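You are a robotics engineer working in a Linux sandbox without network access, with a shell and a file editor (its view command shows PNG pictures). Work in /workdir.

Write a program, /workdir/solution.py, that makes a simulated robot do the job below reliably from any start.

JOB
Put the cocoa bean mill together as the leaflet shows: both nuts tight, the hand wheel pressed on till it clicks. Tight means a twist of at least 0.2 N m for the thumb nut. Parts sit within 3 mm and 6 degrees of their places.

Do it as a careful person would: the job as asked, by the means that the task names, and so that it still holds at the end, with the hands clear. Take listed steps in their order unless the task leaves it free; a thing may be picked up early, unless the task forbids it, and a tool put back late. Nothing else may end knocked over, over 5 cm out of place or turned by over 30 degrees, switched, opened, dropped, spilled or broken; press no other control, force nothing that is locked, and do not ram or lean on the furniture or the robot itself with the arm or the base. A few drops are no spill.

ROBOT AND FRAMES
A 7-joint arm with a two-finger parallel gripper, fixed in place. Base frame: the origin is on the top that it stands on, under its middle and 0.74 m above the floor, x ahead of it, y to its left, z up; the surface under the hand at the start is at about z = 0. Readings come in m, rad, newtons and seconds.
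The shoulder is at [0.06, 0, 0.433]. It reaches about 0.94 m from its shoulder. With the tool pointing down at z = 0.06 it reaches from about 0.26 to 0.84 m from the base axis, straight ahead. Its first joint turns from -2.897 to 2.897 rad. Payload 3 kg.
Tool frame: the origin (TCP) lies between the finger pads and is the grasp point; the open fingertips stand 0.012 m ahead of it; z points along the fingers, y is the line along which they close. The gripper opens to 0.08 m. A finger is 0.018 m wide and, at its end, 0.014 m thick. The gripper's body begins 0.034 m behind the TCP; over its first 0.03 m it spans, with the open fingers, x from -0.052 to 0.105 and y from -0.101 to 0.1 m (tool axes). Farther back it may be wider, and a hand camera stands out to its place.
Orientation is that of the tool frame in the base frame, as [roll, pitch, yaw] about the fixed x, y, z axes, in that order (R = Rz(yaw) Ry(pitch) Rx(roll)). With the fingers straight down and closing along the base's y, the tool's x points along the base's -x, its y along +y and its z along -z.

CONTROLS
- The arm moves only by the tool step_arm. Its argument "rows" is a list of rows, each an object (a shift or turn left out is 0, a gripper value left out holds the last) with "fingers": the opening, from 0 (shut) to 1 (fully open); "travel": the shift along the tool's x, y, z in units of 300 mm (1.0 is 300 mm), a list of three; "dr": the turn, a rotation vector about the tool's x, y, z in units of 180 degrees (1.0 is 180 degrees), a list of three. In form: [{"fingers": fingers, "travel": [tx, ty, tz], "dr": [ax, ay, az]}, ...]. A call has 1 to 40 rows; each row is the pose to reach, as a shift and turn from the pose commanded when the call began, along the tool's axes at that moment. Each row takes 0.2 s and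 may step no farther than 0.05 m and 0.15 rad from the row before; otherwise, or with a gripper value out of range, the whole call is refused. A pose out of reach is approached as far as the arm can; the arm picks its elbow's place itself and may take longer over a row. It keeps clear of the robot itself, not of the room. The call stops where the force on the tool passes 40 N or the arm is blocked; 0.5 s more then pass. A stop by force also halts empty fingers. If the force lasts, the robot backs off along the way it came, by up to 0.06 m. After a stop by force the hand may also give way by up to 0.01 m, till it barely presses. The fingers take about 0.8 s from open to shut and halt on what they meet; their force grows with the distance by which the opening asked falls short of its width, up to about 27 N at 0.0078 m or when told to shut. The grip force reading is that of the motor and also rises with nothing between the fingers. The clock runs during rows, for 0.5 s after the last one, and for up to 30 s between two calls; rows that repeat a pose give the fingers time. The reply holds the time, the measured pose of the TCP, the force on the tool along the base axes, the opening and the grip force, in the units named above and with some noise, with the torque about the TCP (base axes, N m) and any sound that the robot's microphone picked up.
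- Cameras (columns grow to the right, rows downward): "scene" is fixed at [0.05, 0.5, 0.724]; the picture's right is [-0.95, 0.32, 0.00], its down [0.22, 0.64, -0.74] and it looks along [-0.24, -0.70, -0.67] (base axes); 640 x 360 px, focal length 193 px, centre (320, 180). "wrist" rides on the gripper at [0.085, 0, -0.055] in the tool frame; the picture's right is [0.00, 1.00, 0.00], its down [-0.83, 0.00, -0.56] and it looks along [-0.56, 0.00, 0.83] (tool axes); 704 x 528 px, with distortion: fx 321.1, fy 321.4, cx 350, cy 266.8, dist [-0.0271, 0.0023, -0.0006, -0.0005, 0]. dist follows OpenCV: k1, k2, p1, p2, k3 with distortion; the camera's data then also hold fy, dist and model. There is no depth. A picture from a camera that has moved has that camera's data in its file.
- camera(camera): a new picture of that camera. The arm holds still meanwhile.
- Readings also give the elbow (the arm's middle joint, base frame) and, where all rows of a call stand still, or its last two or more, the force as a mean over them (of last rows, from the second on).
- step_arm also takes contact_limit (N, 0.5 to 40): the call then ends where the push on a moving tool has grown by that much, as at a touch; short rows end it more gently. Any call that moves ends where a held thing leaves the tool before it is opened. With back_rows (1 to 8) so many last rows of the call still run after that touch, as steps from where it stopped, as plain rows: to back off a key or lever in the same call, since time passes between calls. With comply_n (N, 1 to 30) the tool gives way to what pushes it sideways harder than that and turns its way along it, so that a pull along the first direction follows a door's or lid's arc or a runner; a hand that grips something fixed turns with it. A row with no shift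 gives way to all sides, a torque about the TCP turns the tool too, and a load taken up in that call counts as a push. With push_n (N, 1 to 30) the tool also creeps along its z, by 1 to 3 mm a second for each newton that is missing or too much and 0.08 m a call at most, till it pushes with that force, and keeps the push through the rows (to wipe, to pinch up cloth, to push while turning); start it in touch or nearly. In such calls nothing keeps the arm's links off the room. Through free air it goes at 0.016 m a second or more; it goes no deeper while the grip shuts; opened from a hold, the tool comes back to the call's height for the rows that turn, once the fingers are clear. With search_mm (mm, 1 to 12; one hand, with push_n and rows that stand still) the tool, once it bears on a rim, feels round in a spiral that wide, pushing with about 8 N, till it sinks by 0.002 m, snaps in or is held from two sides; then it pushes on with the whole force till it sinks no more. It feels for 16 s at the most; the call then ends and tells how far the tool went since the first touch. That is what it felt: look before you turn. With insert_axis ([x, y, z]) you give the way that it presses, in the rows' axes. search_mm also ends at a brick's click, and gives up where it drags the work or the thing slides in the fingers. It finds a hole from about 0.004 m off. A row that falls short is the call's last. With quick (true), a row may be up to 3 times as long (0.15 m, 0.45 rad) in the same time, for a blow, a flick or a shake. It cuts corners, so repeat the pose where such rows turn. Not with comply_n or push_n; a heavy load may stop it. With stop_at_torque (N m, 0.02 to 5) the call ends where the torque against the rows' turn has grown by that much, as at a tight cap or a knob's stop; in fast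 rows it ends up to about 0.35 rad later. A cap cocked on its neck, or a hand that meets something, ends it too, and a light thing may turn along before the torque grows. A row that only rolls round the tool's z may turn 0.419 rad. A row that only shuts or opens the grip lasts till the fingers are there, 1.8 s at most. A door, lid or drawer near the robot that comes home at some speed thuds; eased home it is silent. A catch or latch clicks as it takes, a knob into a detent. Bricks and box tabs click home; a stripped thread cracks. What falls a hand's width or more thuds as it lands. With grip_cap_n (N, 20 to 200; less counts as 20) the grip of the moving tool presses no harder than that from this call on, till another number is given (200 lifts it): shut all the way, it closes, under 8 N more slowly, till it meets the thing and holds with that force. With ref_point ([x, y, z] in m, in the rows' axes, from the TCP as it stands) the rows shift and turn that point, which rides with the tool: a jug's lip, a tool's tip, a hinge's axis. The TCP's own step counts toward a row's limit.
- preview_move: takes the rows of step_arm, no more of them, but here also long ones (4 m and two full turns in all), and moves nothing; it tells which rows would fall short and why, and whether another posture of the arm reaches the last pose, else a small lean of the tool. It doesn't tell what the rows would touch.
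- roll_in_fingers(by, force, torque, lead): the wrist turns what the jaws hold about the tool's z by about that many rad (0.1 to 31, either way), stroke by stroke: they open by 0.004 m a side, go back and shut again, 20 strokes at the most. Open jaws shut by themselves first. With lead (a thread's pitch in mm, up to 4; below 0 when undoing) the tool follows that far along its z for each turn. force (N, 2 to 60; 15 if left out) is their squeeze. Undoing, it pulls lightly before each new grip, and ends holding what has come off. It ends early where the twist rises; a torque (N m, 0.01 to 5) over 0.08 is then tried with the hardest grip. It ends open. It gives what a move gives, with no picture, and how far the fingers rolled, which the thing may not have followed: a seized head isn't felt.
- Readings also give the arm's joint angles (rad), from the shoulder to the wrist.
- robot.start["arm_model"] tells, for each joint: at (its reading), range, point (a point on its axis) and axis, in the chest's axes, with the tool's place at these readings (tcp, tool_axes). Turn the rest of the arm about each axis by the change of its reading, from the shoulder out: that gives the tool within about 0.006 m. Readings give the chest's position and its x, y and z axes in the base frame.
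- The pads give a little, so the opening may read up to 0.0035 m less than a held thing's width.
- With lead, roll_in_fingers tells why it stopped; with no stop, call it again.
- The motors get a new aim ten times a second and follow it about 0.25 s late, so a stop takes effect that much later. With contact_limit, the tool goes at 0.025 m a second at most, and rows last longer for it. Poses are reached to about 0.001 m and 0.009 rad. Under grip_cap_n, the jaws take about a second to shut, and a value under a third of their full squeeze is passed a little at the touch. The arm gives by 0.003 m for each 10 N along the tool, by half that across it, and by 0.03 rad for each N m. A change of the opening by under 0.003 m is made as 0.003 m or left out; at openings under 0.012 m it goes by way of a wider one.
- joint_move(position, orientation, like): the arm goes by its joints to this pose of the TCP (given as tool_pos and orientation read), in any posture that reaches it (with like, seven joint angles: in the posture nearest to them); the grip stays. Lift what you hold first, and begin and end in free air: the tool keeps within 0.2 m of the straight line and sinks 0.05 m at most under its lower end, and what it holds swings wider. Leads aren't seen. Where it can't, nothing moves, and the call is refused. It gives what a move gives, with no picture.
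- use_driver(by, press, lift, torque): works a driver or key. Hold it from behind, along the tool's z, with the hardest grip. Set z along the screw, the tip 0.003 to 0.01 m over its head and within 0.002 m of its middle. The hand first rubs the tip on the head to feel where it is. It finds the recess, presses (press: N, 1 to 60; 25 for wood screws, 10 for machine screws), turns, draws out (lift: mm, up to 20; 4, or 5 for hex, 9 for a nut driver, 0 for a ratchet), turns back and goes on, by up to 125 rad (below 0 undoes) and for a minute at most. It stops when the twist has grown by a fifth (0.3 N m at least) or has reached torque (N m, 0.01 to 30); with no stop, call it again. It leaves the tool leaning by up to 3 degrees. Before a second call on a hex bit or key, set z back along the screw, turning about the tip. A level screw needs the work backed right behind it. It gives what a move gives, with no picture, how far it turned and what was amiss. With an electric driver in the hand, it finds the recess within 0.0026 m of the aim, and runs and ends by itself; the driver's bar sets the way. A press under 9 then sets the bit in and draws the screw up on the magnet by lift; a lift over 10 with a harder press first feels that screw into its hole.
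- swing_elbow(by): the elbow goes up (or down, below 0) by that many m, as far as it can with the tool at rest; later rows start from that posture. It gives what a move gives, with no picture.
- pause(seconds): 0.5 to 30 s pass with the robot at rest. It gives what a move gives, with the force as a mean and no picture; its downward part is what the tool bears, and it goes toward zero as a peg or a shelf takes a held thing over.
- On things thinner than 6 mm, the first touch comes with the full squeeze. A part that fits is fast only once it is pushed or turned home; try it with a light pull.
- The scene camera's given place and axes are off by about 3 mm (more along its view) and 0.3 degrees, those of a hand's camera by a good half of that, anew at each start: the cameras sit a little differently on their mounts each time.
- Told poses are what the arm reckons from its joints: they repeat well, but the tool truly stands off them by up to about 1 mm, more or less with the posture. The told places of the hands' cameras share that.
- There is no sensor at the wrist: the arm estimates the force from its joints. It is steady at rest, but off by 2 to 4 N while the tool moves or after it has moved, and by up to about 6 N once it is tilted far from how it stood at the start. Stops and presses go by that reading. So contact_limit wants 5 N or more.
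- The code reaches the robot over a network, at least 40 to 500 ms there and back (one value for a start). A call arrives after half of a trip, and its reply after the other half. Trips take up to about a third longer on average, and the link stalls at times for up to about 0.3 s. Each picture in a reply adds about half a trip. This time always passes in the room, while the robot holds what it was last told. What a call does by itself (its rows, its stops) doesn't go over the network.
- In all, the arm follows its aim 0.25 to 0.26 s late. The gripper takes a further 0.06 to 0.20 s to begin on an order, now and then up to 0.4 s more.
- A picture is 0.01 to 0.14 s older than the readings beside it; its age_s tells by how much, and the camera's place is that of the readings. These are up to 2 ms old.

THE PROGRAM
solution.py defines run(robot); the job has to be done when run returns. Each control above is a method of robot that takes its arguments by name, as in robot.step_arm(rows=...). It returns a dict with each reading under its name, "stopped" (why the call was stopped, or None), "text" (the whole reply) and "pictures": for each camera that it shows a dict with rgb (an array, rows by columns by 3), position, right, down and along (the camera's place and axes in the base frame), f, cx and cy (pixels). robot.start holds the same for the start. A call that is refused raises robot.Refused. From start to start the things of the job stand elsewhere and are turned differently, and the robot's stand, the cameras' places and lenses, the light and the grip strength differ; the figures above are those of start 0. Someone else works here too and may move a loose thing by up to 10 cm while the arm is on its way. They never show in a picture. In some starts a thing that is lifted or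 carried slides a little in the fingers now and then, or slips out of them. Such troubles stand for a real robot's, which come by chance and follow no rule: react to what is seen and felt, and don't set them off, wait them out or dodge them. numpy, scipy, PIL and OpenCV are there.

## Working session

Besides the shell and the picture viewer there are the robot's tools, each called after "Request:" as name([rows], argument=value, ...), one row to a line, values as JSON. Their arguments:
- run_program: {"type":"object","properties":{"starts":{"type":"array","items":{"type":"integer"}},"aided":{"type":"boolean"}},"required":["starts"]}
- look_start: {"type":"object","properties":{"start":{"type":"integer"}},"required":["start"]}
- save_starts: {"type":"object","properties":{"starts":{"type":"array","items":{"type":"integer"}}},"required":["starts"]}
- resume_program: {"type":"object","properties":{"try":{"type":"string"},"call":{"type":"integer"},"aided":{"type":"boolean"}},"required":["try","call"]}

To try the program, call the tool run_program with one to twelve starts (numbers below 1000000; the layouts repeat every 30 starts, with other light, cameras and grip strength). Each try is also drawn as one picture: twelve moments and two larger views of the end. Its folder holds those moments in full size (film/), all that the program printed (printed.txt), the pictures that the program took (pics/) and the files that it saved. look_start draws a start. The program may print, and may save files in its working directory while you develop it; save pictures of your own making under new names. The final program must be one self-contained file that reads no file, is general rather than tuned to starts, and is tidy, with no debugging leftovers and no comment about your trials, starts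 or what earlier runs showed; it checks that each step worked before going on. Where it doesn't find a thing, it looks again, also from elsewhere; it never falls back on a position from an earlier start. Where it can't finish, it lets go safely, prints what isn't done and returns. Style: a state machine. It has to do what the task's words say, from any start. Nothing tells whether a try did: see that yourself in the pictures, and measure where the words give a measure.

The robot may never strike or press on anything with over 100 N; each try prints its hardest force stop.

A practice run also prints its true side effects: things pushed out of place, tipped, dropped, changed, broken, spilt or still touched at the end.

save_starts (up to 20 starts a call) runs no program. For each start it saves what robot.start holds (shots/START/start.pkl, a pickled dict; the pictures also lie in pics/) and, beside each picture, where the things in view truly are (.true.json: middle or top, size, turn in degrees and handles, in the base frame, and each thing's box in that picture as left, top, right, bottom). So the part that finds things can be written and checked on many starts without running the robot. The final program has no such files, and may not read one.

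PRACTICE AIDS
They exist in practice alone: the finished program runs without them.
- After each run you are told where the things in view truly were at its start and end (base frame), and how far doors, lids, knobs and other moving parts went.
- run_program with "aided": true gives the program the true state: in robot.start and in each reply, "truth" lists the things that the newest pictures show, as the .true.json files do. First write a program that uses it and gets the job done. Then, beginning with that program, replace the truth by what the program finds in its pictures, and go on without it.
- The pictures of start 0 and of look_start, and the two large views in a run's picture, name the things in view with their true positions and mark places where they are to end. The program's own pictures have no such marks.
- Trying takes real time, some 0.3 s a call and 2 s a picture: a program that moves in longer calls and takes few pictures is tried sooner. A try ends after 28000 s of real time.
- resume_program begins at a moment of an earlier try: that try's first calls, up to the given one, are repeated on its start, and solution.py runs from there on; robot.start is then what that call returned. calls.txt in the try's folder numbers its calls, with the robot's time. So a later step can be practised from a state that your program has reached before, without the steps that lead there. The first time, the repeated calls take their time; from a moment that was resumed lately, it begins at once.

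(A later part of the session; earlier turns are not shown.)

```bash
cd /workdir && cat src/a_base.py src/b_shape.py src/c_view.py
```

```text
import copy
import functools
import itertools

import cv2
import numpy as np
from scipy.spatial import ConvexHull
from scipy.spatial.transform import Rotation

MM = 0.001
X_AXIS, Y_AXIS, Z_AXIS = np.eye(3)


# --------------------------------------------------------------------------
# Rigid transforms
# --------------------------------------------------------------------------

def unit(v):
    v = np.asarray(v, float)
    return v / (np.linalg.norm(v, axis=-1, keepdims=True) + 1e-12)


def wrap(angle, period=2 * np.pi):
    return (angle + period / 2) % period - period / 2


def rotation(rotvec):
    return cv2.Rodrigues(np.asarray(rotvec, float))[0]


def rotvec_of(matrix):
    return Rotation.from_matrix(matrix[:3, :3]).as_rotvec()


def transform(position=(0, 0, 0), rot=None):
    pose = np.eye(4)
    pose[:3, 3] = position
    if rot is not None:
        pose[:3, :3] = rot
    return pose


def shift(x=0.0, y=0.0, z=0.0):
    return transform((x, y, z))


def turn(axis, angle):
    return transform(rot=rotation(np.asarray(axis, float) * angle))


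def flat_pose(x, y, yaw, z=0.0):
    return shift(x, y, z) @ turn(Z_AXIS, yaw)


def twist(six):
    """The transform of a shift (first three) and a rotation vector (last three)."""
    return transform(six[:3], rotation(six[3:6]))


def inverse(pose):
    return transform(-pose[:3, :3].T @ pose[:3, 3], pose[:3, :3].T)


def apply(pose, points):
    return np.asarray(points, float) @ pose[:3, :3].T + pose[:3, 3]


def yaw_of(pose):
    return np.arctan2(pose[1, 0], pose[0, 0])


def place_of(pose):
    return pose[0, 3], pose[1, 3], yaw_of(pose)


def gap(a, b):
    """Distance and angle between two poses."""
    return np.linalg.norm(a[:3, 3] - b[:3, 3]), np.linalg.norm(rotvec_of(inverse(a) @ b))


def blend(a, b, share):
    rot = a[:3, :3] @ rotation(rotvec_of(inverse(a) @ b) * share)
    return transform(a[:3, 3] + share * (b[:3, 3] - a[:3, 3]), rot)


# --------------------------------------------------------------------------
# Shapes: unions of convex solids, with lines drawn on them
# --------------------------------------------------------------------------

WOOD, STEEL, BLACK, BRASS, RED, GREEN = range(6)


def box(x0, x1, y0, y1, z0, z1):
    return np.array(list(itertools.product((x0, x1), (y0, y1), (z0, z1))), float)


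def ring(radius, z, x=0.0, y=0.0, sides=32):
    a = np.arange(sides) * 2 * np.pi / sides
    return np.c_[x + radius * np.cos(a), y + radius * np.sin(a), np.full(sides, z)]


def rod(radius, z0, z1, x=0.0, y=0.0, sides=32):
    return np.vstack([ring(radius, z0, x, y, sides), ring(radius, z1, x, y, sides)])


def oblong(half_x, half_y, z):
    return np.array([[-half_x, -half_y, z], [half_x, -half_y, z], [half_x, half_y, z], [-half_x, half_y, z]], float)


def mirrored(solids, axis):
    flip = np.ones(3)
    flip[axis] = -1
    return solids + [s * flip for s in solids]


class Boxes:
    """Boxes in any attitude, for telling how near things come to each other."""

    FAR = 0.04

    def __init__(self, poses, halves):
        self.poses, self.halves = poses, halves

    @staticmethod
    def around(solids):
        low, high = (np.array([end(s, axis=0) for s in solids]) * MM for end in (np.min, np.max))
        return Boxes(np.array([shift(*middle) for middle in (low + high) / 2]), (high - low) / 2)

    @staticmethod
    def joined(many):
        return Boxes(np.concatenate([b.poses for b in many]), np.concatenate([b.halves for b in many]))

    def moved(self, pose):
        return Boxes(pose @ self.poses, self.halves)

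    def lowest(self, poses):
        """The height of the lowest corner at each of the poses."""
        placed = np.asarray(poses)[:, None] @ self.poses
        return np.min(placed[..., 2, 3] - np.sum(np.abs(placed[..., 2, :3]) * self.halves, 2), 1)

    def distances(self, points):
        """From each point to each box: (points, boxes)."""
        rot = self.poses[:, :3, :3]
        local = np.tensordot(points, rot, (1, 1)) - np.einsum('ba,bak->bk', self.poses[:, :3, 3], rot)
        return np.linalg.norm(np.maximum(np.abs(local) - self.halves, 0), axis=2)

    def clearance(self, body, poses):
        """The least gap to these boxes of a body of boxes, at each of its poses; FAR at the most."""
        placed = (np.asarray(poses)[:, None] @ body.poses).reshape(-1, 4, 4)
        halves = np.tile(body.halves, (len(poses), 1))
        i, j = np.nonzero(self.distances(placed[:, :3, 3]) < np.linalg.norm(halves, axis=1)[:, None] + self.FAR)
        ours, theirs = self.poses[j, :3, :3].transpose(0, 2, 1), placed[i, :3, :3].transpose(0, 2, 1)
        crossed = np.cross(ours[:, :, None], theirs[:, None] + 1e-6 * np.array([1, 2, 3])).reshape(-1, 9, 3)
        axes = unit(np.concatenate([ours, theirs, crossed], 1))
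        apart = np.abs(axes @ (placed[i, :3, 3] - self.poses[j, :3, 3])[..., None])
        apart -= np.abs(axes @ ours.transpose(0, 2, 1)) @ self.halves[j, :, None]
        apart -= np.abs(axes @ theirs.transpose(0, 2, 1)) @ halves[i, :, None]
        least = np.full(len(poses), self.FAR)
        np.minimum.at(least, i // len(body.halves), apart.max(1)[:, 0])
        return least


class Shape:
    """Convex solids by their colour, and closed lines on their faces, all given by corner points in mm.

    The first `rough` solids stand for the thing only roughly, and their edges count for little.
    """

    def __init__(self, coloured, lines=(), rough=0):
        solids = [solid for group in coloured.values() for solid in group]
        self.colours = np.array([colour for colour, group in coloured.items() for _ in group])
        self.pieces = [solid * MM for solid in solids]
        self.corners = np.vstack(list(solids) + list(lines)) * MM
        self.trust = np.where(np.arange(len(self.corners)) < sum(map(len, solids[:rough])), 0.1, 1.0)
        planes, self.first_plane, edges, base = [], [], [], 0
        for solid in solids:
            self.first_plane.append(len(planes))
            hull = ConvexHull(solid * MM)
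            keys = [tuple(np.round(e, 5) + 0.0) for e in hull.equations]
            planes += [hull.equations[keys.index(k)] for k in dict.fromkeys(keys)]
            for i, neighbours in enumerate(hull.neighbors):
                for j in neighbours:
                    if i < j and hull.equations[i, :3] @ hull.equations[j, :3] < 0.9999:
                        a, b = set(hull.simplices[i]) & set(hull.simplices[j])
                        edges.append((base + a, base + b, *hull.equations[i, :3], *hull.equations[j, :3], 0))
            base += len(solid)
        for line in lines:
            edges += [(base + i, base + (i + 1) % len(line), 0, 0, 1, 0, 0, 1, 1) for i in range(len(line))]
            base += len(line)
        edges = np.array(edges, float)
        self.planes = np.array(planes)
        self.ends = edges[:, :2].astype(int)
        self.faces = edges[:, 2:8].reshape(-1, 2, 3)
        self.drawn = edges[:, 8] > 0
        self.sharp = np.sum(self.faces[:, 0] * self.faces[:, 1], 1) < 0.92
        self.low, self.high = self.corners.min(0), self.corners.max(0)
        self.boxes = Boxes.around(solids)

    def cast(self, eye, rays):
        """How many ray lengths from the eye each ray first meets the shape, with the normal and colour there."""
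        slope = rays @ self.planes[:, :3].T
        slope[np.abs(slope) < 1e-12] = 1e-12
        t = -(self.planes[:, :3] @ eye + self.planes[:, 3]) / slope
        entering = np.where(slope < 0, t, -np.inf)
        enter = np.maximum.reduceat(entering, self.first_plane, axis=1)
        leave = np.minimum.reduceat(np.where(slope > 0, t, np.inf), self.first_plane, axis=1)
        depth = np.where((enter < leave) & (enter > 0), enter, np.inf).min(1)
        face = np.argmax(entering == depth[:, None], axis=1)
        solid = np.searchsorted(self.first_plane, face, side='right') - 1
        return depth, self.planes[face, :3] * np.isfinite(depth)[:, None], self.colours[solid]

    def edge_samples(self, eye, spacing):
        """Samples (corner, corner, share between) of the edges that can be seen from the eye."""
        a, b = self.corners[self.ends[:, 0]], self.corners[self.ends[:, 1]]
        facing = np.einsum('efk,ek->ef', self.faces, eye - a) > 0
        shown = self.drawn | (facing[:, 0] != facing[:, 1]) | (self.sharp & facing[:, 0])
        ends = self.ends[shown]
        counts = np.maximum(1, np.round(np.linalg.norm(b - a, axis=1)[shown] / spacing)).astype(int)
        edge = np.repeat(np.arange(len(ends)), counts)
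        share = (np.arange(len(edge)) - np.repeat(np.cumsum(counts) - counts, counts) + 0.5) / counts[edge]
        a, b = self.corners[ends[edge, 0]], self.corners[ends[edge, 1]]
        rays = a + share[:, None] * (b - a) - eye
        aside = unit(np.cross(rays, b - a)) * 0.15 * MM
        near, near_face, _ = self.cast(eye, rays + aside)
        far, far_face, _ = self.cast(eye, rays - aside)
        slack = 1.5 * MM / np.linalg.norm(rays, axis=1)
        near, far = np.minimum(near, 9.0), np.minimum(far, 9.0)
        crease = (np.sum(near_face * far_face, 1) < 0.92) | (np.abs(near - far) > 2 * slack)
        keep = (np.maximum(near, far) > 1 - slack) & (crease | self.drawn[shown][edge])
        outline = np.maximum(near, far) == 9.0
        return ends[edge[keep]], share[keep], outline[keep]


# --------------------------------------------------------------------------
# Pictures, and fitting shapes to their edges
# --------------------------------------------------------------------------

class View:
    """A picture with its camera's data. `mount` corrects the camera's told place."""

    def __init__(self, picture, mount=None):
        self.rgb = np.ascontiguousarray(picture['rgb'])
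        self.height, self.width = self.rgb.shape[:2]
        u, _, vt = np.linalg.svd(np.c_[picture['right'], picture['down'], picture['along']])
        self.told = transform(picture['position'], u @ vt)
        self.focal = np.array([picture['f'], picture.get('fy', picture['f'])])
        self.centre = np.array([picture['cx'], picture['cy']]) - 0.5
        self.dist = np.array(picture.get('dist', np.zeros(5)), float)
        self.tone = cv2.GaussianBlur(self.rgb.astype(np.float32), (0, 0), 0.6)
        self.tone *= 128 / np.percentile(self.tone.max(2), 60)
        self.free = np.ones((self.height, self.width), bool)
        self.remount(np.zeros(6) if mount is None else mount)

    def remount(self, mount):
        self.pose = self.told @ twist(mount)
        self.eye = self.pose[:3, 3]

    def hide(self, pieces):
        """Masks out convex pieces, each given by its corners."""
        mask = self.free.astype(np.uint8)
        for piece in pieces:
            cv2.fillConvexPoly(mask, cv2.convexHull(np.round(self.project(piece)).astype(np.int32)), 0)
        self.free = cv2.erode(mask, np.ones((5, 5))) > 0

    def project_local(self, points):
        x, y = (points[..., i] / np.maximum(points[..., 2], 1e-3) for i in (0, 1))
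        k1, k2, p1, p2, k3 = self.dist
        r = np.minimum(x * x + y * y, 4.0)
        gain = 1 + r * (k1 + r * (k2 + r * k3))
        x, y = x * gain + 2 * p1 * x * y + p2 * (r + 2 * x * x), y * gain + 2 * p2 * x * y + p1 * (r + 2 * y * y)
        return np.stack([x, y], -1) * self.focal + self.centre

    def project(self, points):
        return self.project_local(apply(inverse(self.pose), points))

    def rays(self, pixels):
        matrix = np.array([[self.focal[0], 0, self.centre[0]], [0, self.focal[1], self.centre[1]], [0, 0, 1]])
        flat = cv2.undistortPoints(np.asarray(pixels, float).reshape(-1, 1, 2), matrix, self.dist)[:, 0]
        return np.c_[flat, np.ones(len(flat))] @ self.pose[:3, :3].T

    def on_level(self, pixels, z):
        rays = self.rays(pixels)
        return self.eye + rays * ((z - self.eye[2]) / np.minimum(rays[:, 2], -1e-3))[:, None]

    def shows(self, pixels, margin=3):
        u, v = pixels[..., 0], pixels[..., 1]
        inside = (u > margin) & (u < self.width - 1 - margin) & (v > margin) & (v < self.height - 1 - margin)
        return inside & self.free[np.clip(v, 0, self.height - 1).astype(int), np.clip(u, 0, self.width - 1).astype(int)]

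    def sample(self, pixels, image=None):
        image = self.tone if image is None else image
        grid = pixels.reshape(len(pixels), -1, 2).astype(np.float32)
        values = cv2.remap(image, grid[..., 0], grid[..., 1], cv2.INTER_LINEAR, borderMode=cv2.BORDER_REPLICATE)
        return values.reshape(pixels.shape[:-1] + image.shape[2:])


class Edges:
    """The edges that a shape at a pose should show in a view, less those hidden by other things."""

    def __init__(self, shape, pose, view, others=(), step=3.0):
        self.view = view
        eye = apply(inverse(pose), view.eye)
        spacing = step * np.linalg.norm(eye - (shape.low + shape.high) / 2) / view.focal[0]
        ends, share, outline = shape.edge_samples(eye, spacing)
        a, b = shape.corners[ends[:, 0]], shape.corners[ends[:, 1]]
        points = a + share[:, None] * (b - a)
        placed = apply(pose, points)
        keep = view.shows(view.project(placed)) & ((placed - view.eye) @ view.pose[:3, 2] > 0.02)
        for other, other_pose in others:
            if keep.any():
                back = inverse(other_pose)
                other_eye = apply(back, view.eye)
                rays = apply(back, placed[keep]) - other_eye
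                keep[keep] = other.cast(other_eye, rays)[0] > 1 - MM / np.linalg.norm(rays, axis=1)
        self.ends, self.share, self.outline = ends[keep], share[keep], outline[keep]
        self.points, self.tangents, self.trust = points[keep], unit(b - a)[keep], shape.trust[ends[keep, 0]]

    def place(self, pose):
        placed = apply(pose, self.points)
        self.pixels = self.view.project(placed)
        self.along = unit(self.view.project(placed + self.tangents @ pose[:3, :3].T * 1e-4) - self.pixels)
        self.across = self.along[:, ::-1] * (1, -1)

    def measure(self, pose, reach):
        """Finds the picture's edge within `reach` pixels across each sample; gives its offset and strength."""
        self.place(pose)
        offsets = np.arange(-reach - 1.0, reach + 1.01, 0.5)
        grid = (self.pixels[:, None, None] + offsets[None, :, None, None] * self.across[:, None, None]
                + np.array([-1.0, 0.0, 1.0])[None, None, :, None] * self.along[:, None, None])
        profile = self.view.sample(grid).mean(2)
        slope = np.linalg.norm(profile[:, 2:] - profile[:, :-2], axis=2)
        left, mid, right = slope[:, :-2], slope[:, 1:-1], slope[:, 2:]
        offsets = offsets[2:-2]
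        worth = np.sqrt(mid) * ((mid >= left) & (mid > right)) * np.exp(-0.5 * (offsets / (0.7 * reach)) ** 2)
        at = np.arange(len(mid)), worth.argmax(1)
        fine = 0.25 * (left[at] - right[at]) / np.minimum(left[at] - 2 * mid[at] + right[at], -1e-6)
        self.offset = offsets[at[1]] + np.clip(fine, -0.25, 0.25)
        self.strength = np.where(worth[at] > 0, np.clip((mid[at] - 2.0) / 10.0, 0, 1), 0)
        self.found = self.pixels + self.offset[:, None] * self.across

    def contrast(self, poses):
        """How much the picture changes across the samples, from 0 to 1, at each of many poses."""
        placed = self.points @ poses[:, :3, :3].transpose(0, 2, 1) + poses[:, None, :3, 3]
        pixels = self.view.project(placed)
        change = self.view.sample(pixels + 1.5 * self.across) - self.view.sample(pixels - 1.5 * self.across)
        return np.minimum(np.linalg.norm(change, axis=2) / 25, 1) @ self.trust / self.trust.sum()

    def misses(self, camera_from_shape):
        pixels = self.view.project_local(apply(camera_from_shape, self.points))
        return np.sum((pixels - self.found) * self.across, 1)


class Fit:
    """A shape's pose as fitted to pictures, and the share of its edge samples that the pictures bear out."""

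    def __init__(self, pose, score, samples, mount=None):
        self.pose, self.score, self.samples, self.mount = pose, score, samples, mount


FLAT = (0.02, 0.02, 0, 0, 0, 0.3)
MOUNT_SPREAD = np.array([1.5 * MM] * 3 + [0.003] * 3)


def fit_shape(shape, pose, views, spread=FLAT, reaches=(5, 3, 2, 1.5), others=(), axes=None, mount=None):
    """Moves a shape onto its edges in the views.

    `spread` tells how far the pose may be off along and about the `axes` (0 holds that axis); these are the
    base's at the shape's origin unless given. Given a `mount`, the camera's place on the hand is fitted as well.
    """
    axes = shift(*pose[:3, 3]) if axes is None else axes
    local = inverse(axes) @ pose
    spread = np.r_[spread, np.zeros(6) if mount is None else MOUNT_SPREAD]
    free = np.flatnonzero(spread)
    state = np.r_[np.zeros(6), np.zeros(6) if mount is None else mount]

    def misses(x):
        cameras = [e.view.pose if mount is None else e.view.told @ twist(x[6:]) for e in edges]
        return np.concatenate([e.misses(inverse(c) @ axes @ twist(x) @ local) for e, c in zip(edges, cameras)])

    for reach in reaches:
        edges = [e for e in (Edges(shape, pose, view, others) for view in views) if len(e.points) > 5]
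        if not edges:
            return Fit(pose, 0.0, 0, mount)
        for e in edges:
            e.measure(pose, reach)
        strength = np.concatenate([e.strength * np.where(e.outline | (reach < 5), 1.0, 0.15) for e in edges])
        trust = np.concatenate([e.trust for e in edges])
        miss = misses(state)
        jac = np.stack([(misses(state + 1e-5 * np.eye(12)[i]) - miss) / 1e-5 for i in free], 1)
        step, prior = np.zeros(len(free)), 2.0 / spread[free] ** 2
        for scale in (1.0, 0.6, 0.4, 0.3, 0.3, 0.3):
            weight = trust * strength / (1 + ((miss + jac @ step) / (scale * reach + 0.15)) ** 2) ** 2
            step = -np.linalg.solve(jac.T @ (jac * weight[:, None]) + np.diag(prior),
                                    jac.T @ (weight * miss) + prior * state[free])
        state[free] += step
        pose = axes @ twist(state) @ local
        if mount is not None:
            for view in views:
                view.remount(state[6:])
    score = np.average(strength * (np.abs(miss + jac @ step) < 0.5 * reaches[-1]), weights=trust)
    return Fit(pose, score, len(miss), None if mount is None else state[6:])


def search_shape(shape, pose, view, ranges, spread, others=(), axes=None):
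    """Like fit_shape, but it first tries all of a grid of shifts and turns, given as six lists of values."""
    axes = shift(*pose[:3, 3]) if axes is None else axes
    grid = np.array(list(itertools.product(*ranges)), float)
    moves = np.tile(np.eye(4), (len(grid), 1, 1))
    moves[:, :3, :3], moves[:, :3, 3] = Rotation.from_rotvec(grid[:, 3:]).as_matrix(), grid[:, :3]
    poses, seeds = axes @ moves @ inverse(axes) @ pose, [pose]
    edges = Edges(shape, pose, view, others, step=6.0)
    if len(edges.points) > 5:
        edges.place(pose)
        contrast = np.concatenate([edges.contrast(batch) for batch in np.array_split(poses, len(poses) // 3000 + 1)])
        pitch = np.array([np.ptp(values) / max(len(values) - 1, 1) + 1e-9 for values in ranges])
        for _ in range(5):
            seeds.append(poses[contrast.argmax()])
            contrast[np.all(np.abs(grid - grid[contrast.argmax()]) < 1.5 * pitch, axis=1)] = 0
    fits = [fit_shape(shape, seed, [view], spread, (3, 2.5, 2, 1.5), others, axes) for seed in seeds]
    return max(fits, key=lambda fit: fit.score + 0.04 * (fit is fits[0]))


def span(low, high, step):
    return np.arange(low, high + step / 2, step)
```

```bash
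cd /workdir && cat src/d_parts.py src/e_find.py src/f_kin.py src/g_body.py
```

```text
# --------------------------------------------------------------------------
# The mill, in mm. Its own axes: x toward the hand wheel, y to the back, z up
# --------------------------------------------------------------------------

STUD_X, STUD_TOP = 51.0, 110.0
WALL_TOP = 61.8
ROLLER_Y, ROLLER_Z = 18.3, 74.6
THREAD_PITCH, NUT_TORQUE = 1.25 * MM, 0.35


def lying(points):
    """Lays a solid that was built along z along x."""
    return points[:, [2, 0, 1]]


def rounded(half_x, half_y, radius, z):
    a = np.radians([0, 30, 60, 90])
    arc = np.c_[half_x - radius + radius * np.cos(a), half_y - radius + radius * np.sin(a), np.full(4, z)]
    return np.vstack([arc, (arc * (-1, 1, 1))[::-1], arc * (-1, -1, 1), (arc * (1, -1, 1))[::-1]])


FRAME = Shape({
    GREEN: [box(-81.8, 81.8, -56, 56, 0, 5.6), box(-43.2, 43.2, 49.8, 52, 5.6, 40)]
    + mirrored([box(43.2, 58.8, -51.7, 51.7, 5.6, WALL_TOP)]
               + mirrored([box(43.2, 58.8, 33.8, 41, WALL_TOP, 85.8)], 1), 0)
    + mirrored([box(-43.2, 43.2, 36.1, 40.4, 40, 50), box(-43.2, 43.2, 46.9, 52, 40, 50),
                box(-43.2, 43.2, 36.1, 52, 40, 44)], 1),
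    STEEL: mirrored([np.vstack([rod(3.9, WALL_TOP, STUD_TOP - 1.5, STUD_X, 0, 16), ring(3, STUD_TOP, STUD_X, 0, 16)])]
                    + mirrored([rod(5.8, 5.6, 10.8, 71.2, 44.1, 12)], 1), 0)})
BLOCK = Shape({
    BRASS: [box(-8, 8, -33, 33, 0, 7.8), box(-8, 8, -12, 12, 7.8, 18)]
    + mirrored([np.vstack([box(-8, 8, 24.4, 33, 7.8, 15), box(-8, 8, 26.1, 33, 15, 18)[1::2]])], 1)},
    [oblong(4.4, 4.4, 18), oblong(4.4, 4.4, 0)])
BAR = Shape({STEEL: [box(-8, 8, -33, 33, 0, 12)]}, [ring(4.75, 12, sides=20), ring(4.75, 0, sides=20)])
NUT = Shape({BLACK: [rod(13.3, 4, 15), rod(7, 0, 4, sides=20)]}, [ring(4.1, 15, sides=20), ring(4.1, 0, sides=20)])
ROLLER_STEEL = [lying(solid) for solid in [rod(17.8, -24.8, 24.8), rod(5, -60, 60, sides=20)]
                + mirrored([rod(8, 39.5, 41, sides=20)], 2)]
IDLE_ROLLER = Shape({STEEL: ROLLER_STEEL}, rough=1)
DRIVE_ROLLER = Shape({STEEL: ROLLER_STEEL,
                      BRASS: [lying(np.vstack([rod(4, 60, 76.6, sides=20), ring(2.8, 78, sides=20)]))]}, rough=1)
WHEEL = Shape({RED: [rod(28.7, 16, 27.2, sides=48), rod(11, 0, 16)]})
HOPPER = Shape({
    STEEL: mirrored([box(-41.7, 41.7, 42.3, 45, 0, 55.3)], 1)
    + [box(-33, 33, -45, 45, 53.3, 55.3), np.vstack([oblong(25, 12.3, 55.3), oblong(34, 51.3, 100.5)])],
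    BLACK: [box(-32.4, 32.4, -5.8, 5.8, 99, 107.2)]},
    [oblong(31, 48, 100.5)])
PAN = Shape({STEEL: [np.vstack([rounded(41.2, 47.8, 3.7, 0), rounded(41.2, 47.8, 3.7, 29.8)])],
             BLACK: [box(-8.6, 8.6, -69.5, -47, 8, 26.3)]}, [rounded(38.8, 45.4, 2.7, 29.8)])
REST = Shape({
    STEEL: [box(-61.8, 61.8, -50, 50, 0, 6)]
    + mirrored([box(46, 58, -27, 27, 6, 30), box(46, 58, -50, 50, 6, 22)]
               + mirrored([box(46, 58, 39, 50, 6, 30)], 1), 0)})
LEAFLET = Shape({STEEL: [np.vstack([oblong(210, 96.5, 0), box(-210, 210, 37, 39, 264, 265)])]})


# --------------------------------------------------------------------------
# Finding things that stand on the table
# --------------------------------------------------------------------------

# Each hue's stretch in (log red/green, log green/blue), measured from the table's wood.
HUES = {WOOD: ((-0.09, -0.17), (0.06, 0.1)), STEEL: ((-0.35, -0.5), (-0.27, -0.4)), BRASS: ((-0.2, 0.24), (-0.03, 0.8)),
        RED: ((0.15, -0.43), (0.85, -0.3)), GREEN: ((-0.5, -0.33), (-0.95, -0.15))}


def colour_shares(view):
    """For each pixel, how far it has each of the colours: (rows, columns, 6)."""
    level = np.log(cv2.GaussianBlur(view.rgb.astype(np.float32), (0, 0), 0.8) + 4)
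    hue = level[..., :2] - level[..., 1:]
    wooden = (hue[..., 0] > 0.2) & (hue[..., 1] > 0.3) & (hue[..., 1] < 0.75) & view.free
    wood = np.median(level[wooden], 0) if wooden.mean() > 0.02 else np.log([160, 112, 65], dtype=np.float32)
    hue -= wood[:2] - wood[1:]
    shares = np.zeros(hue.shape[:2] + (6,), np.float32)
    for colour, (a, b) in HUES.items():
        along, off = np.subtract(b, a, dtype=np.float32), hue - np.float32(a)
        off -= np.clip(off @ along / (along @ along), 0, 1)[..., None] * along
        shares[..., colour] = np.exp(-np.linalg.norm(off, axis=2) / 0.03)
    shares /= shares.sum(2, keepdims=True) + 1e-30
    light = level[..., 1] - wood[1]
    shares[..., BLACK] = shares[..., STEEL] * np.clip((0.25 - light) / 0.4, 0, 1)
    shares[..., STEEL] *= np.clip((light + 0.75) / 0.35, 0, 1)
    return shares


class Stencil:
    """Spots and edges that a shape shows from above when it lies in a given way."""

    def __init__(self, shape, lie=None, ringed=True, keep=lambda points: points[:, 2] > -1):
        self.shape, self.lie = shape, np.eye(4) if lie is None else lie
        corners, back = apply(self.lie, shape.corners), inverse(self.lie)
        low, high = corners.min(0)[:2] - 0.012, corners.max(0)[:2] + 0.012
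        grid = np.stack(np.meshgrid(*(np.arange(a, b, 0.002) for a, b in zip(low, high)), [0.0]), -1)[:, :, 0]
        top = np.array([0, 0, 30.0])
        depth, _, colours = shape.cast(apply(back, top), (grid.reshape(-1, 3) - top) @ back[:3, :3].T)
        hit = np.isfinite(depth)
        spots = grid.reshape(-1, 3) + np.where(hit, 1 - depth, 0)[:, None] * top
        outside = cv2.distanceTransform((~hit).reshape(grid.shape[:2]).astype(np.uint8), cv2.DIST_L2, 3).ravel()
        colours = np.where(hit, colours, np.where(ringed & (outside > 2.2) & (outside < 5), WOOD, -1))
        colours[~keep(spots)] = -1
        main = np.bincount(colours[colours > WOOD]).argmax()
        chosen, weights = [], []
        for colour in np.unique(colours[colours >= 0]):
            own = np.flatnonzero(colours == colour)
            count = min(len(own), 70 if colour in (WOOD, main) else 15)
            chosen.append(np.random.default_rng(0).choice(own, count, replace=False))
            weights.append(np.full(count, (1.0 if colour in (WOOD, main) else min(0.6, len(own) / 50)) / count))
        chosen, weights = np.concatenate(chosen), np.concatenate(weights)
        self.main, self.spots, self.colours, self.weights = main, spots[chosen], colours[chosen], weights / weights.sum()
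        self.radius = np.linalg.norm(self.spots[:, :2], axis=1).max()
        ends, share, _ = shape.edge_samples(apply(back, top + (0.01, 0.02, 0)), self.radius / 14)
        a, b = corners[ends[:, 0]], corners[ends[:, 1]]
        points = a + share[:, None] * (b - a)
        level = (np.abs(unit(b - a)[:, 2]) < 0.9) & keep(points)
        self.edges, self.normals = points[level], np.arctan2(b[level, 0] - a[level, 0], a[level, 1] - b[level, 1])


class Chart:
    """A view laid flat on the table, as colour shares and edge directions."""

    CELL, REACH = 0.002, 1.5

    def __init__(self, view):
        self.view = view
        self.size = int(2 * min(self.REACH * view.eye[2], 0.6) / self.CELL)
        self.origin = view.eye[:2] - self.size * self.CELL / 2
        axis = np.arange(self.size) * self.CELL
        points = np.stack(np.meshgrid(self.origin[0] + axis, self.origin[1] + axis, [0.0]), -1)[:, :, 0]
        pixels = view.project(points)
        seen = view.shows(pixels) & (unit(points - view.eye) @ view.pose[:3, 2] > 0.55)
        shares = colour_shares(view)
        shares = np.dstack([view.sample(pixels, np.ascontiguousarray(shares[..., i:i + 3])) for i in (0, 3)])
        flat = np.log(view.sample(pixels) + 10)
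        dx, dy = (cv2.Sobel(flat, cv2.CV_32F, *order) / 8 for order in ((1, 0), (0, 1)))
        doubled = np.dstack([np.sum(dx * dx - dy * dy, 2), np.sum(2 * dx * dy, 2)])
        doubled /= np.linalg.norm(doubled, axis=2, keepdims=True) + 0.006
        self.layers = np.dstack([shares, cv2.GaussianBlur(doubled, (0, 0), 0.8)]) * seen[..., None]
        self.layers[[0, -1]] = self.layers[:, [0, -1]] = 0

    def cast_down(self, points):
        """The cells on which points appear."""
        eye = self.view.eye
        scale = eye[2] / np.maximum(eye[2] - points[..., 2:], 0.01)
        return (eye[:2] + (points[..., :2] - eye[:2]) * scale - self.origin) / self.CELL

    def without(self, things):
        """A copy in which the given (shape, pose) pairs are blanked."""
        blank = np.zeros((self.size, self.size), np.uint8)
        for shape, pose in things:
            for piece in shape.pieces:
                cells = np.clip(self.cast_down(apply(pose, piece)), -2e4, 2e4)
                cv2.fillConvexPoly(blank, cv2.convexHull(np.round(cells).astype(np.int32)), 1)
        chart = copy.copy(self)
        chart.layers = self.layers.copy()
        chart.layers[blank > 0] = np.eye(8)[WOOD] * 0.7
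        return chart

    def cells(self, places, points):
        """Where in the flattened layers points fall when they are put at each of the places (x, y, yaw)."""
        eye = self.view.eye
        scale = (eye[2] / np.maximum(eye[2] - points[:, 2], 0.01) / self.CELL).astype(np.float32)
        weights = np.c_[places[:, :2] - eye[:2], np.cos(places[:, 2]), np.sin(places[:, 2])].astype(np.float32)
        x, y, one, nil = points[:, 0], points[:, 1], np.ones(len(points)), np.zeros(len(points))
        column, row = (np.clip(weights @ (np.float32(terms) * scale) + (self.size / 2 + 0.5), 0, self.size - 1)
                       .astype(np.int32) for terms in ([one, nil, x, -y], [nil, one, y, x]))
        return (row * self.size + column) * 8

    def colour_scores(self, stencil, places, thin=1):
        weights = np.float32(stencil.weights[::thin] / stencil.weights[::thin].sum())
        return self.layers.take(self.cells(places, stencil.spots[::thin]) + stencil.colours[::thin]) @ weights

    def scores(self, stencil, places):
        """How well the stencil matches at the places, up to about 1."""
        cells, angle = self.cells(places, stencil.edges), np.float32(2 * (stencil.normals + places[:, 2:]))
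        edge = self.layers.take(cells + 6) * np.cos(angle) + self.layers.take(cells + 7) * np.sin(angle)
        return 0.65 * self.colour_scores(stencil, places) + 0.6 * edge.mean(1)

    def polish(self, stencil, places, step):
        """The best place near the given ones, which are about a step apart, as (score, pose)."""
        moves = np.array(list(itertools.product((0, -1, 1), repeat=3))) * (step, step, 1.5 * step / stencil.radius)
        scores = self.scores(stencil, places)
        for share in (0.5, 0.25, 0.12):
            places = (places[np.argsort(-scores)[:16], None] + share * moves).reshape(-1, 3)
            scores = self.scores(stencil, places)
        return scores.max(), flat_pose(*places[scores.argmax()]) @ stencil.lie

    def search(self, stencil, turns, count=45):
        """The likely places for a stencil that looks the same after every `turns` rad."""
        step = float(np.clip(stencil.radius / 9, 0.003, 0.012))
        axis = np.arange(0, self.size * self.CELL, step)
        places = np.stack(np.meshgrid(self.origin[0] + axis, self.origin[1] + axis, [0.0]), -1).reshape(-1, 3)
        height = stencil.spots[stencil.colours == stencil.main, 2].mean()
        middle = self.cells(places, np.array([[0, 0, height]]))[:, 0] // 8
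        for colour, reach, least in ((stencil.main, 0.4, 0.15), (WOOD, 1.2, 0.2)):
            size = 2 * int(reach * stencil.radius / self.CELL) + 1
            keep = cv2.blur(self.layers[..., colour], (size, size)).take(middle) > least
            places, middle = places[keep], middle[keep]
        yaws = np.arange(0, max(turns, 1e-6), 1.5 * step / stencil.radius)
        places = (places[:, None] + yaws[:, None] * Z_AXIS).reshape(-1, 3)
        found = []
        if len(places):
            batches = np.array_split(places, len(places) // 2000 + 1)
            scores = np.concatenate([self.colour_scores(stencil, batch, thin=2) for batch in batches])
            while len(found) < count and scores.max() > 0.5:
                close = np.linalg.norm(places[:, :2] - places[scores.argmax(), :2], axis=1) < 0.6 * stencil.radius
                found.append(self.polish(stencil, places[close][np.argsort(-scores[close])[:200]], step))
                scores[close] = 0
        return found


# --------------------------------------------------------------------------
# The arm's kinematics (all functions take many postures at once)
# --------------------------------------------------------------------------

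class Kinematics:
    """The arm's chain, worked back to the posture in which all joints read zero."""

    JOINT_MARGIN = 0.05
    LEAST_ELBOW = 0.53
    MOST_ELBOW = 2.98

    def __init__(self, start):
        model = start['arm_model']
        points = np.array(model['point']) + start['chest position']
        axes = unit(model['axis'])
        tool = transform(np.add(model['tcp'], start['chest position']), np.array(model['tool_axes']).T)
        for i in reversed(range(7)):
            undo = shift(*points[i]) @ turn(axes[i], -model['at'][i]) @ shift(*-points[i])
            tool = undo @ tool
            points[i + 1:], axes[i + 1:] = apply(undo, points[i + 1:]), axes[i + 1:] @ undo[:3, :3].T
        u, _, vt = np.linalg.svd(tool[:3, :3])
        self.tool = transform(tool[:3, 3], u @ vt)
        self.points, self.axes, self.shoulder = points, axes, points[0]
        self.skew = np.array([np.cross(np.eye(3), a) for a in axes])
        self.low, self.high = np.array(model['range']).T + np.array([[1], [-1]]) * self.JOINT_MARGIN
        self.low[3], self.high[3] = self.LEAST_ELBOW, self.MOST_ELBOW

    def links(self, q):
        """How each of the seven links has moved from the zero posture: (n, 7, 4, 4)."""
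        q = np.atleast_2d(q)[:, :, None, None]
        rot = np.eye(3) + np.sin(q) * self.skew + (1 - np.cos(q)) * (self.skew @ self.skew)
        moves = np.zeros(rot.shape[:2] + (4, 4))
        moves[..., :3, :3], moves[..., 3, 3] = rot, 1
        moves[..., :3, 3] = self.points - np.einsum('njab,jb->nja', rot, self.points)
        for i in range(1, 7):
            moves[:, i] = moves[:, i - 1] @ moves[:, i]
        return moves

    def forward(self, q):
        return self.links(q)[:, 6] @ self.tool

    def awkwardness(self, q):
        """Least with the elbow up, the forearm unrolled and all joints far from their ends."""
        room = np.minimum(q - self.low, self.high - q)
        return 0.6 * q[..., 2] ** 2 + 0.08 * q[..., 4] ** 2 + np.sum(np.maximum(0, 1 - room / 0.35) ** 2, -1)

    def solve(self, goals, seeds, rounds=40, relax=True):
        """Damped least squares from the seeds; gives the postures and which of them reach their goals."""
        q = np.array(seeds, float)
        for n in range(rounds + 1):
            links = self.links(q)
            tool = links[:, 6] @ self.tool
            off = Rotation.from_matrix(goals[:, :3, :3] @ tool[:, :3, :3].transpose(0, 2, 1)).as_rotvec()
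            error = np.c_[goals[:, :3, 3] - tool[:, :3, 3], 0.25 * off]
            if n == rounds:
                return q, np.linalg.norm(error, axis=1) < 0.3 * MM
            axes = np.einsum('njab,jb->nja', links[..., :3, :3], self.axes)
            points = np.einsum('njab,jb->nja', links[..., :3, :3], self.points) + links[..., :3, 3]
            jac = np.concatenate([np.cross(axes, tool[:, None, :3, 3] - points), 0.25 * axes], 2)
            wish = np.zeros_like(q)
            if relax and n < rounds - 8:
                wish = np.maximum(0, 1 - (q - self.low) / 0.35) - np.maximum(0, 1 - (self.high - q) / 0.35)
                wish = 0.15 * wish - q * (0, 0, 0.15, 0, 0.02, 0, 0)
            for _ in range(2):
                rest = error - np.einsum('njk,nj->nk', jac, wish)
                gram = jac.transpose(0, 2, 1) @ jac + np.eye(6) * (1e-5 + 0.02 * np.sum(error ** 2, 1))[:, None, None]
                step = wish + (jac @ np.linalg.solve(gram, rest[..., None]))[..., 0]
                pinned = ((q <= self.low) & (step < 0)) | ((q >= self.high) & (step > 0))
                if not pinned.any():
                    break
                jac, wish = jac * ~pinned[..., None], wish * ~pinned
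            step /= np.maximum(1, np.abs(step).max(1, keepdims=True) / 0.4)
            q = np.clip(q + step, self.low, self.high)

    def postures(self, goals):
        """Several postures for each goal: (n, k, 7), and which of them reach it."""
        goals = np.asarray(goals)
        wrist = goals[:, :3, 3] - 0.2 * goals[:, :3, 2] - self.shoulder
        seeds = np.tile([0, 0.3, 0, 2.0, 0, 0.8, 0], (len(goals), 6, 1))
        seeds[..., 0] = np.arctan2(wrist[:, 1], wrist[:, 0])[:, None]
        far = np.clip((np.linalg.norm(wrist, axis=1) - 0.55) / 0.2, 0, 1)[:, None]
        seeds[..., 1], seeds[..., 3] = 0.3 + 1.1 * far, 2.0 - 1.1 * far
        seeds[..., 4] = 0, 0, 1.3, 1.3, -1.3, -1.3
        seeds[..., 6] = -2.4, 0.8, -2.9, 0.0, -1.6, 1.3
        q, reached = self.solve(np.repeat(goals, 6, 0), seeds.reshape(-1, 7))
        reached &= np.abs(q[:, 2]) < 1.3
        return q.reshape(-1, 6, 7), reached.reshape(-1, 6)


# --------------------------------------------------------------------------
# The robot's own body, in mm
# --------------------------------------------------------------------------

WIDEST = 0.08
RELEASE_SLACK = 0.0025

# The gripper without its fingers, in the tool's axes, with 3 mm to spare.
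HAND = Boxes.around([box(-24, 24, -105, 105, -55, -31.5), box(-34, 34, -106, 106, -108, -55),
                     box(-56, -29, -20, 20, -80, -38), box(63, 110, -19, 19, -83, -42),
                     box(25, 75, -11, 11, -99, -59), box(-25, 25, -97, 103, -159, -105)])

# Balls round the arm's links at the zero posture: link, x, y, z, radius.
ARM_BALLS = np.array([
    (2, 60, 0, 620, 70), (2, 70, 0, 700, 75), (3, 142, 45, 749, 75), (3, 142, -45, 749, 75), (3, 70, 0, 830, 75),
    (4, 60, 0, 900, 65), (4, 60, 45, 975, 55), (4, 60, 75, 1055, 50), (4, 60, 72, 1133, 68),
    (5, 60, 0, 1133, 62), (5, 16, 0, 1128, 62), (5, -28, 0, 1115, 60), (5, -28, 0, 1165, 54),
    (6, -28, 0, 1205, 54)], float)

# The stand's plate, foot and pole, and the arm's column, in the base frame.
STAND = Shape({BLACK: [box(-202, 148, -131, 216, 67, 101.5), box(-115, 115, -80, 80, 0, 66),
                       box(-80, 80, -115, 115, 0, 66), box(-205, -135, 135, 205, 100, 1400),
                       box(-95, 135, -95, 95, 100, 330)]})


def fingers(opening):
    inner = opening / MM / 2
    return mirrored([box(-9, 9, inner, inner + 14.5, -7, 12), box(-10.5, 10.5, inner + 3, inner + 26.5, -34, -7)], 1)


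def gripper(opening, load=None):
    """The boxes of the hand, its fingers and what they hold."""
    return Boxes.joined([HAND, Boxes.around(fingers(opening))] + ([] if load is None else [load]))


def finger_outlines(opening):
    """The convex pieces of both fingers as they look in a picture."""
    def level(z, inner, outer, half):
        return box(-half, half, opening / MM / 2 + inner, opening / MM / 2 + outer, z, z)
    pieces = [np.vstack([level(12.5, -0.3, 12.5, 9.3), level(-6.5, -0.3, 15, 9.3)]),
              np.vstack([level(-5, 4, 15.5, 9.5), level(-24, 10, 27, 11), level(-36, 10, 27, 11)]),
              np.vstack([level(-24, 8, 27, 11), level(-45, -2, 27, 11)])]
    return [piece * MM for piece in mirrored(pieces, 1)]
```

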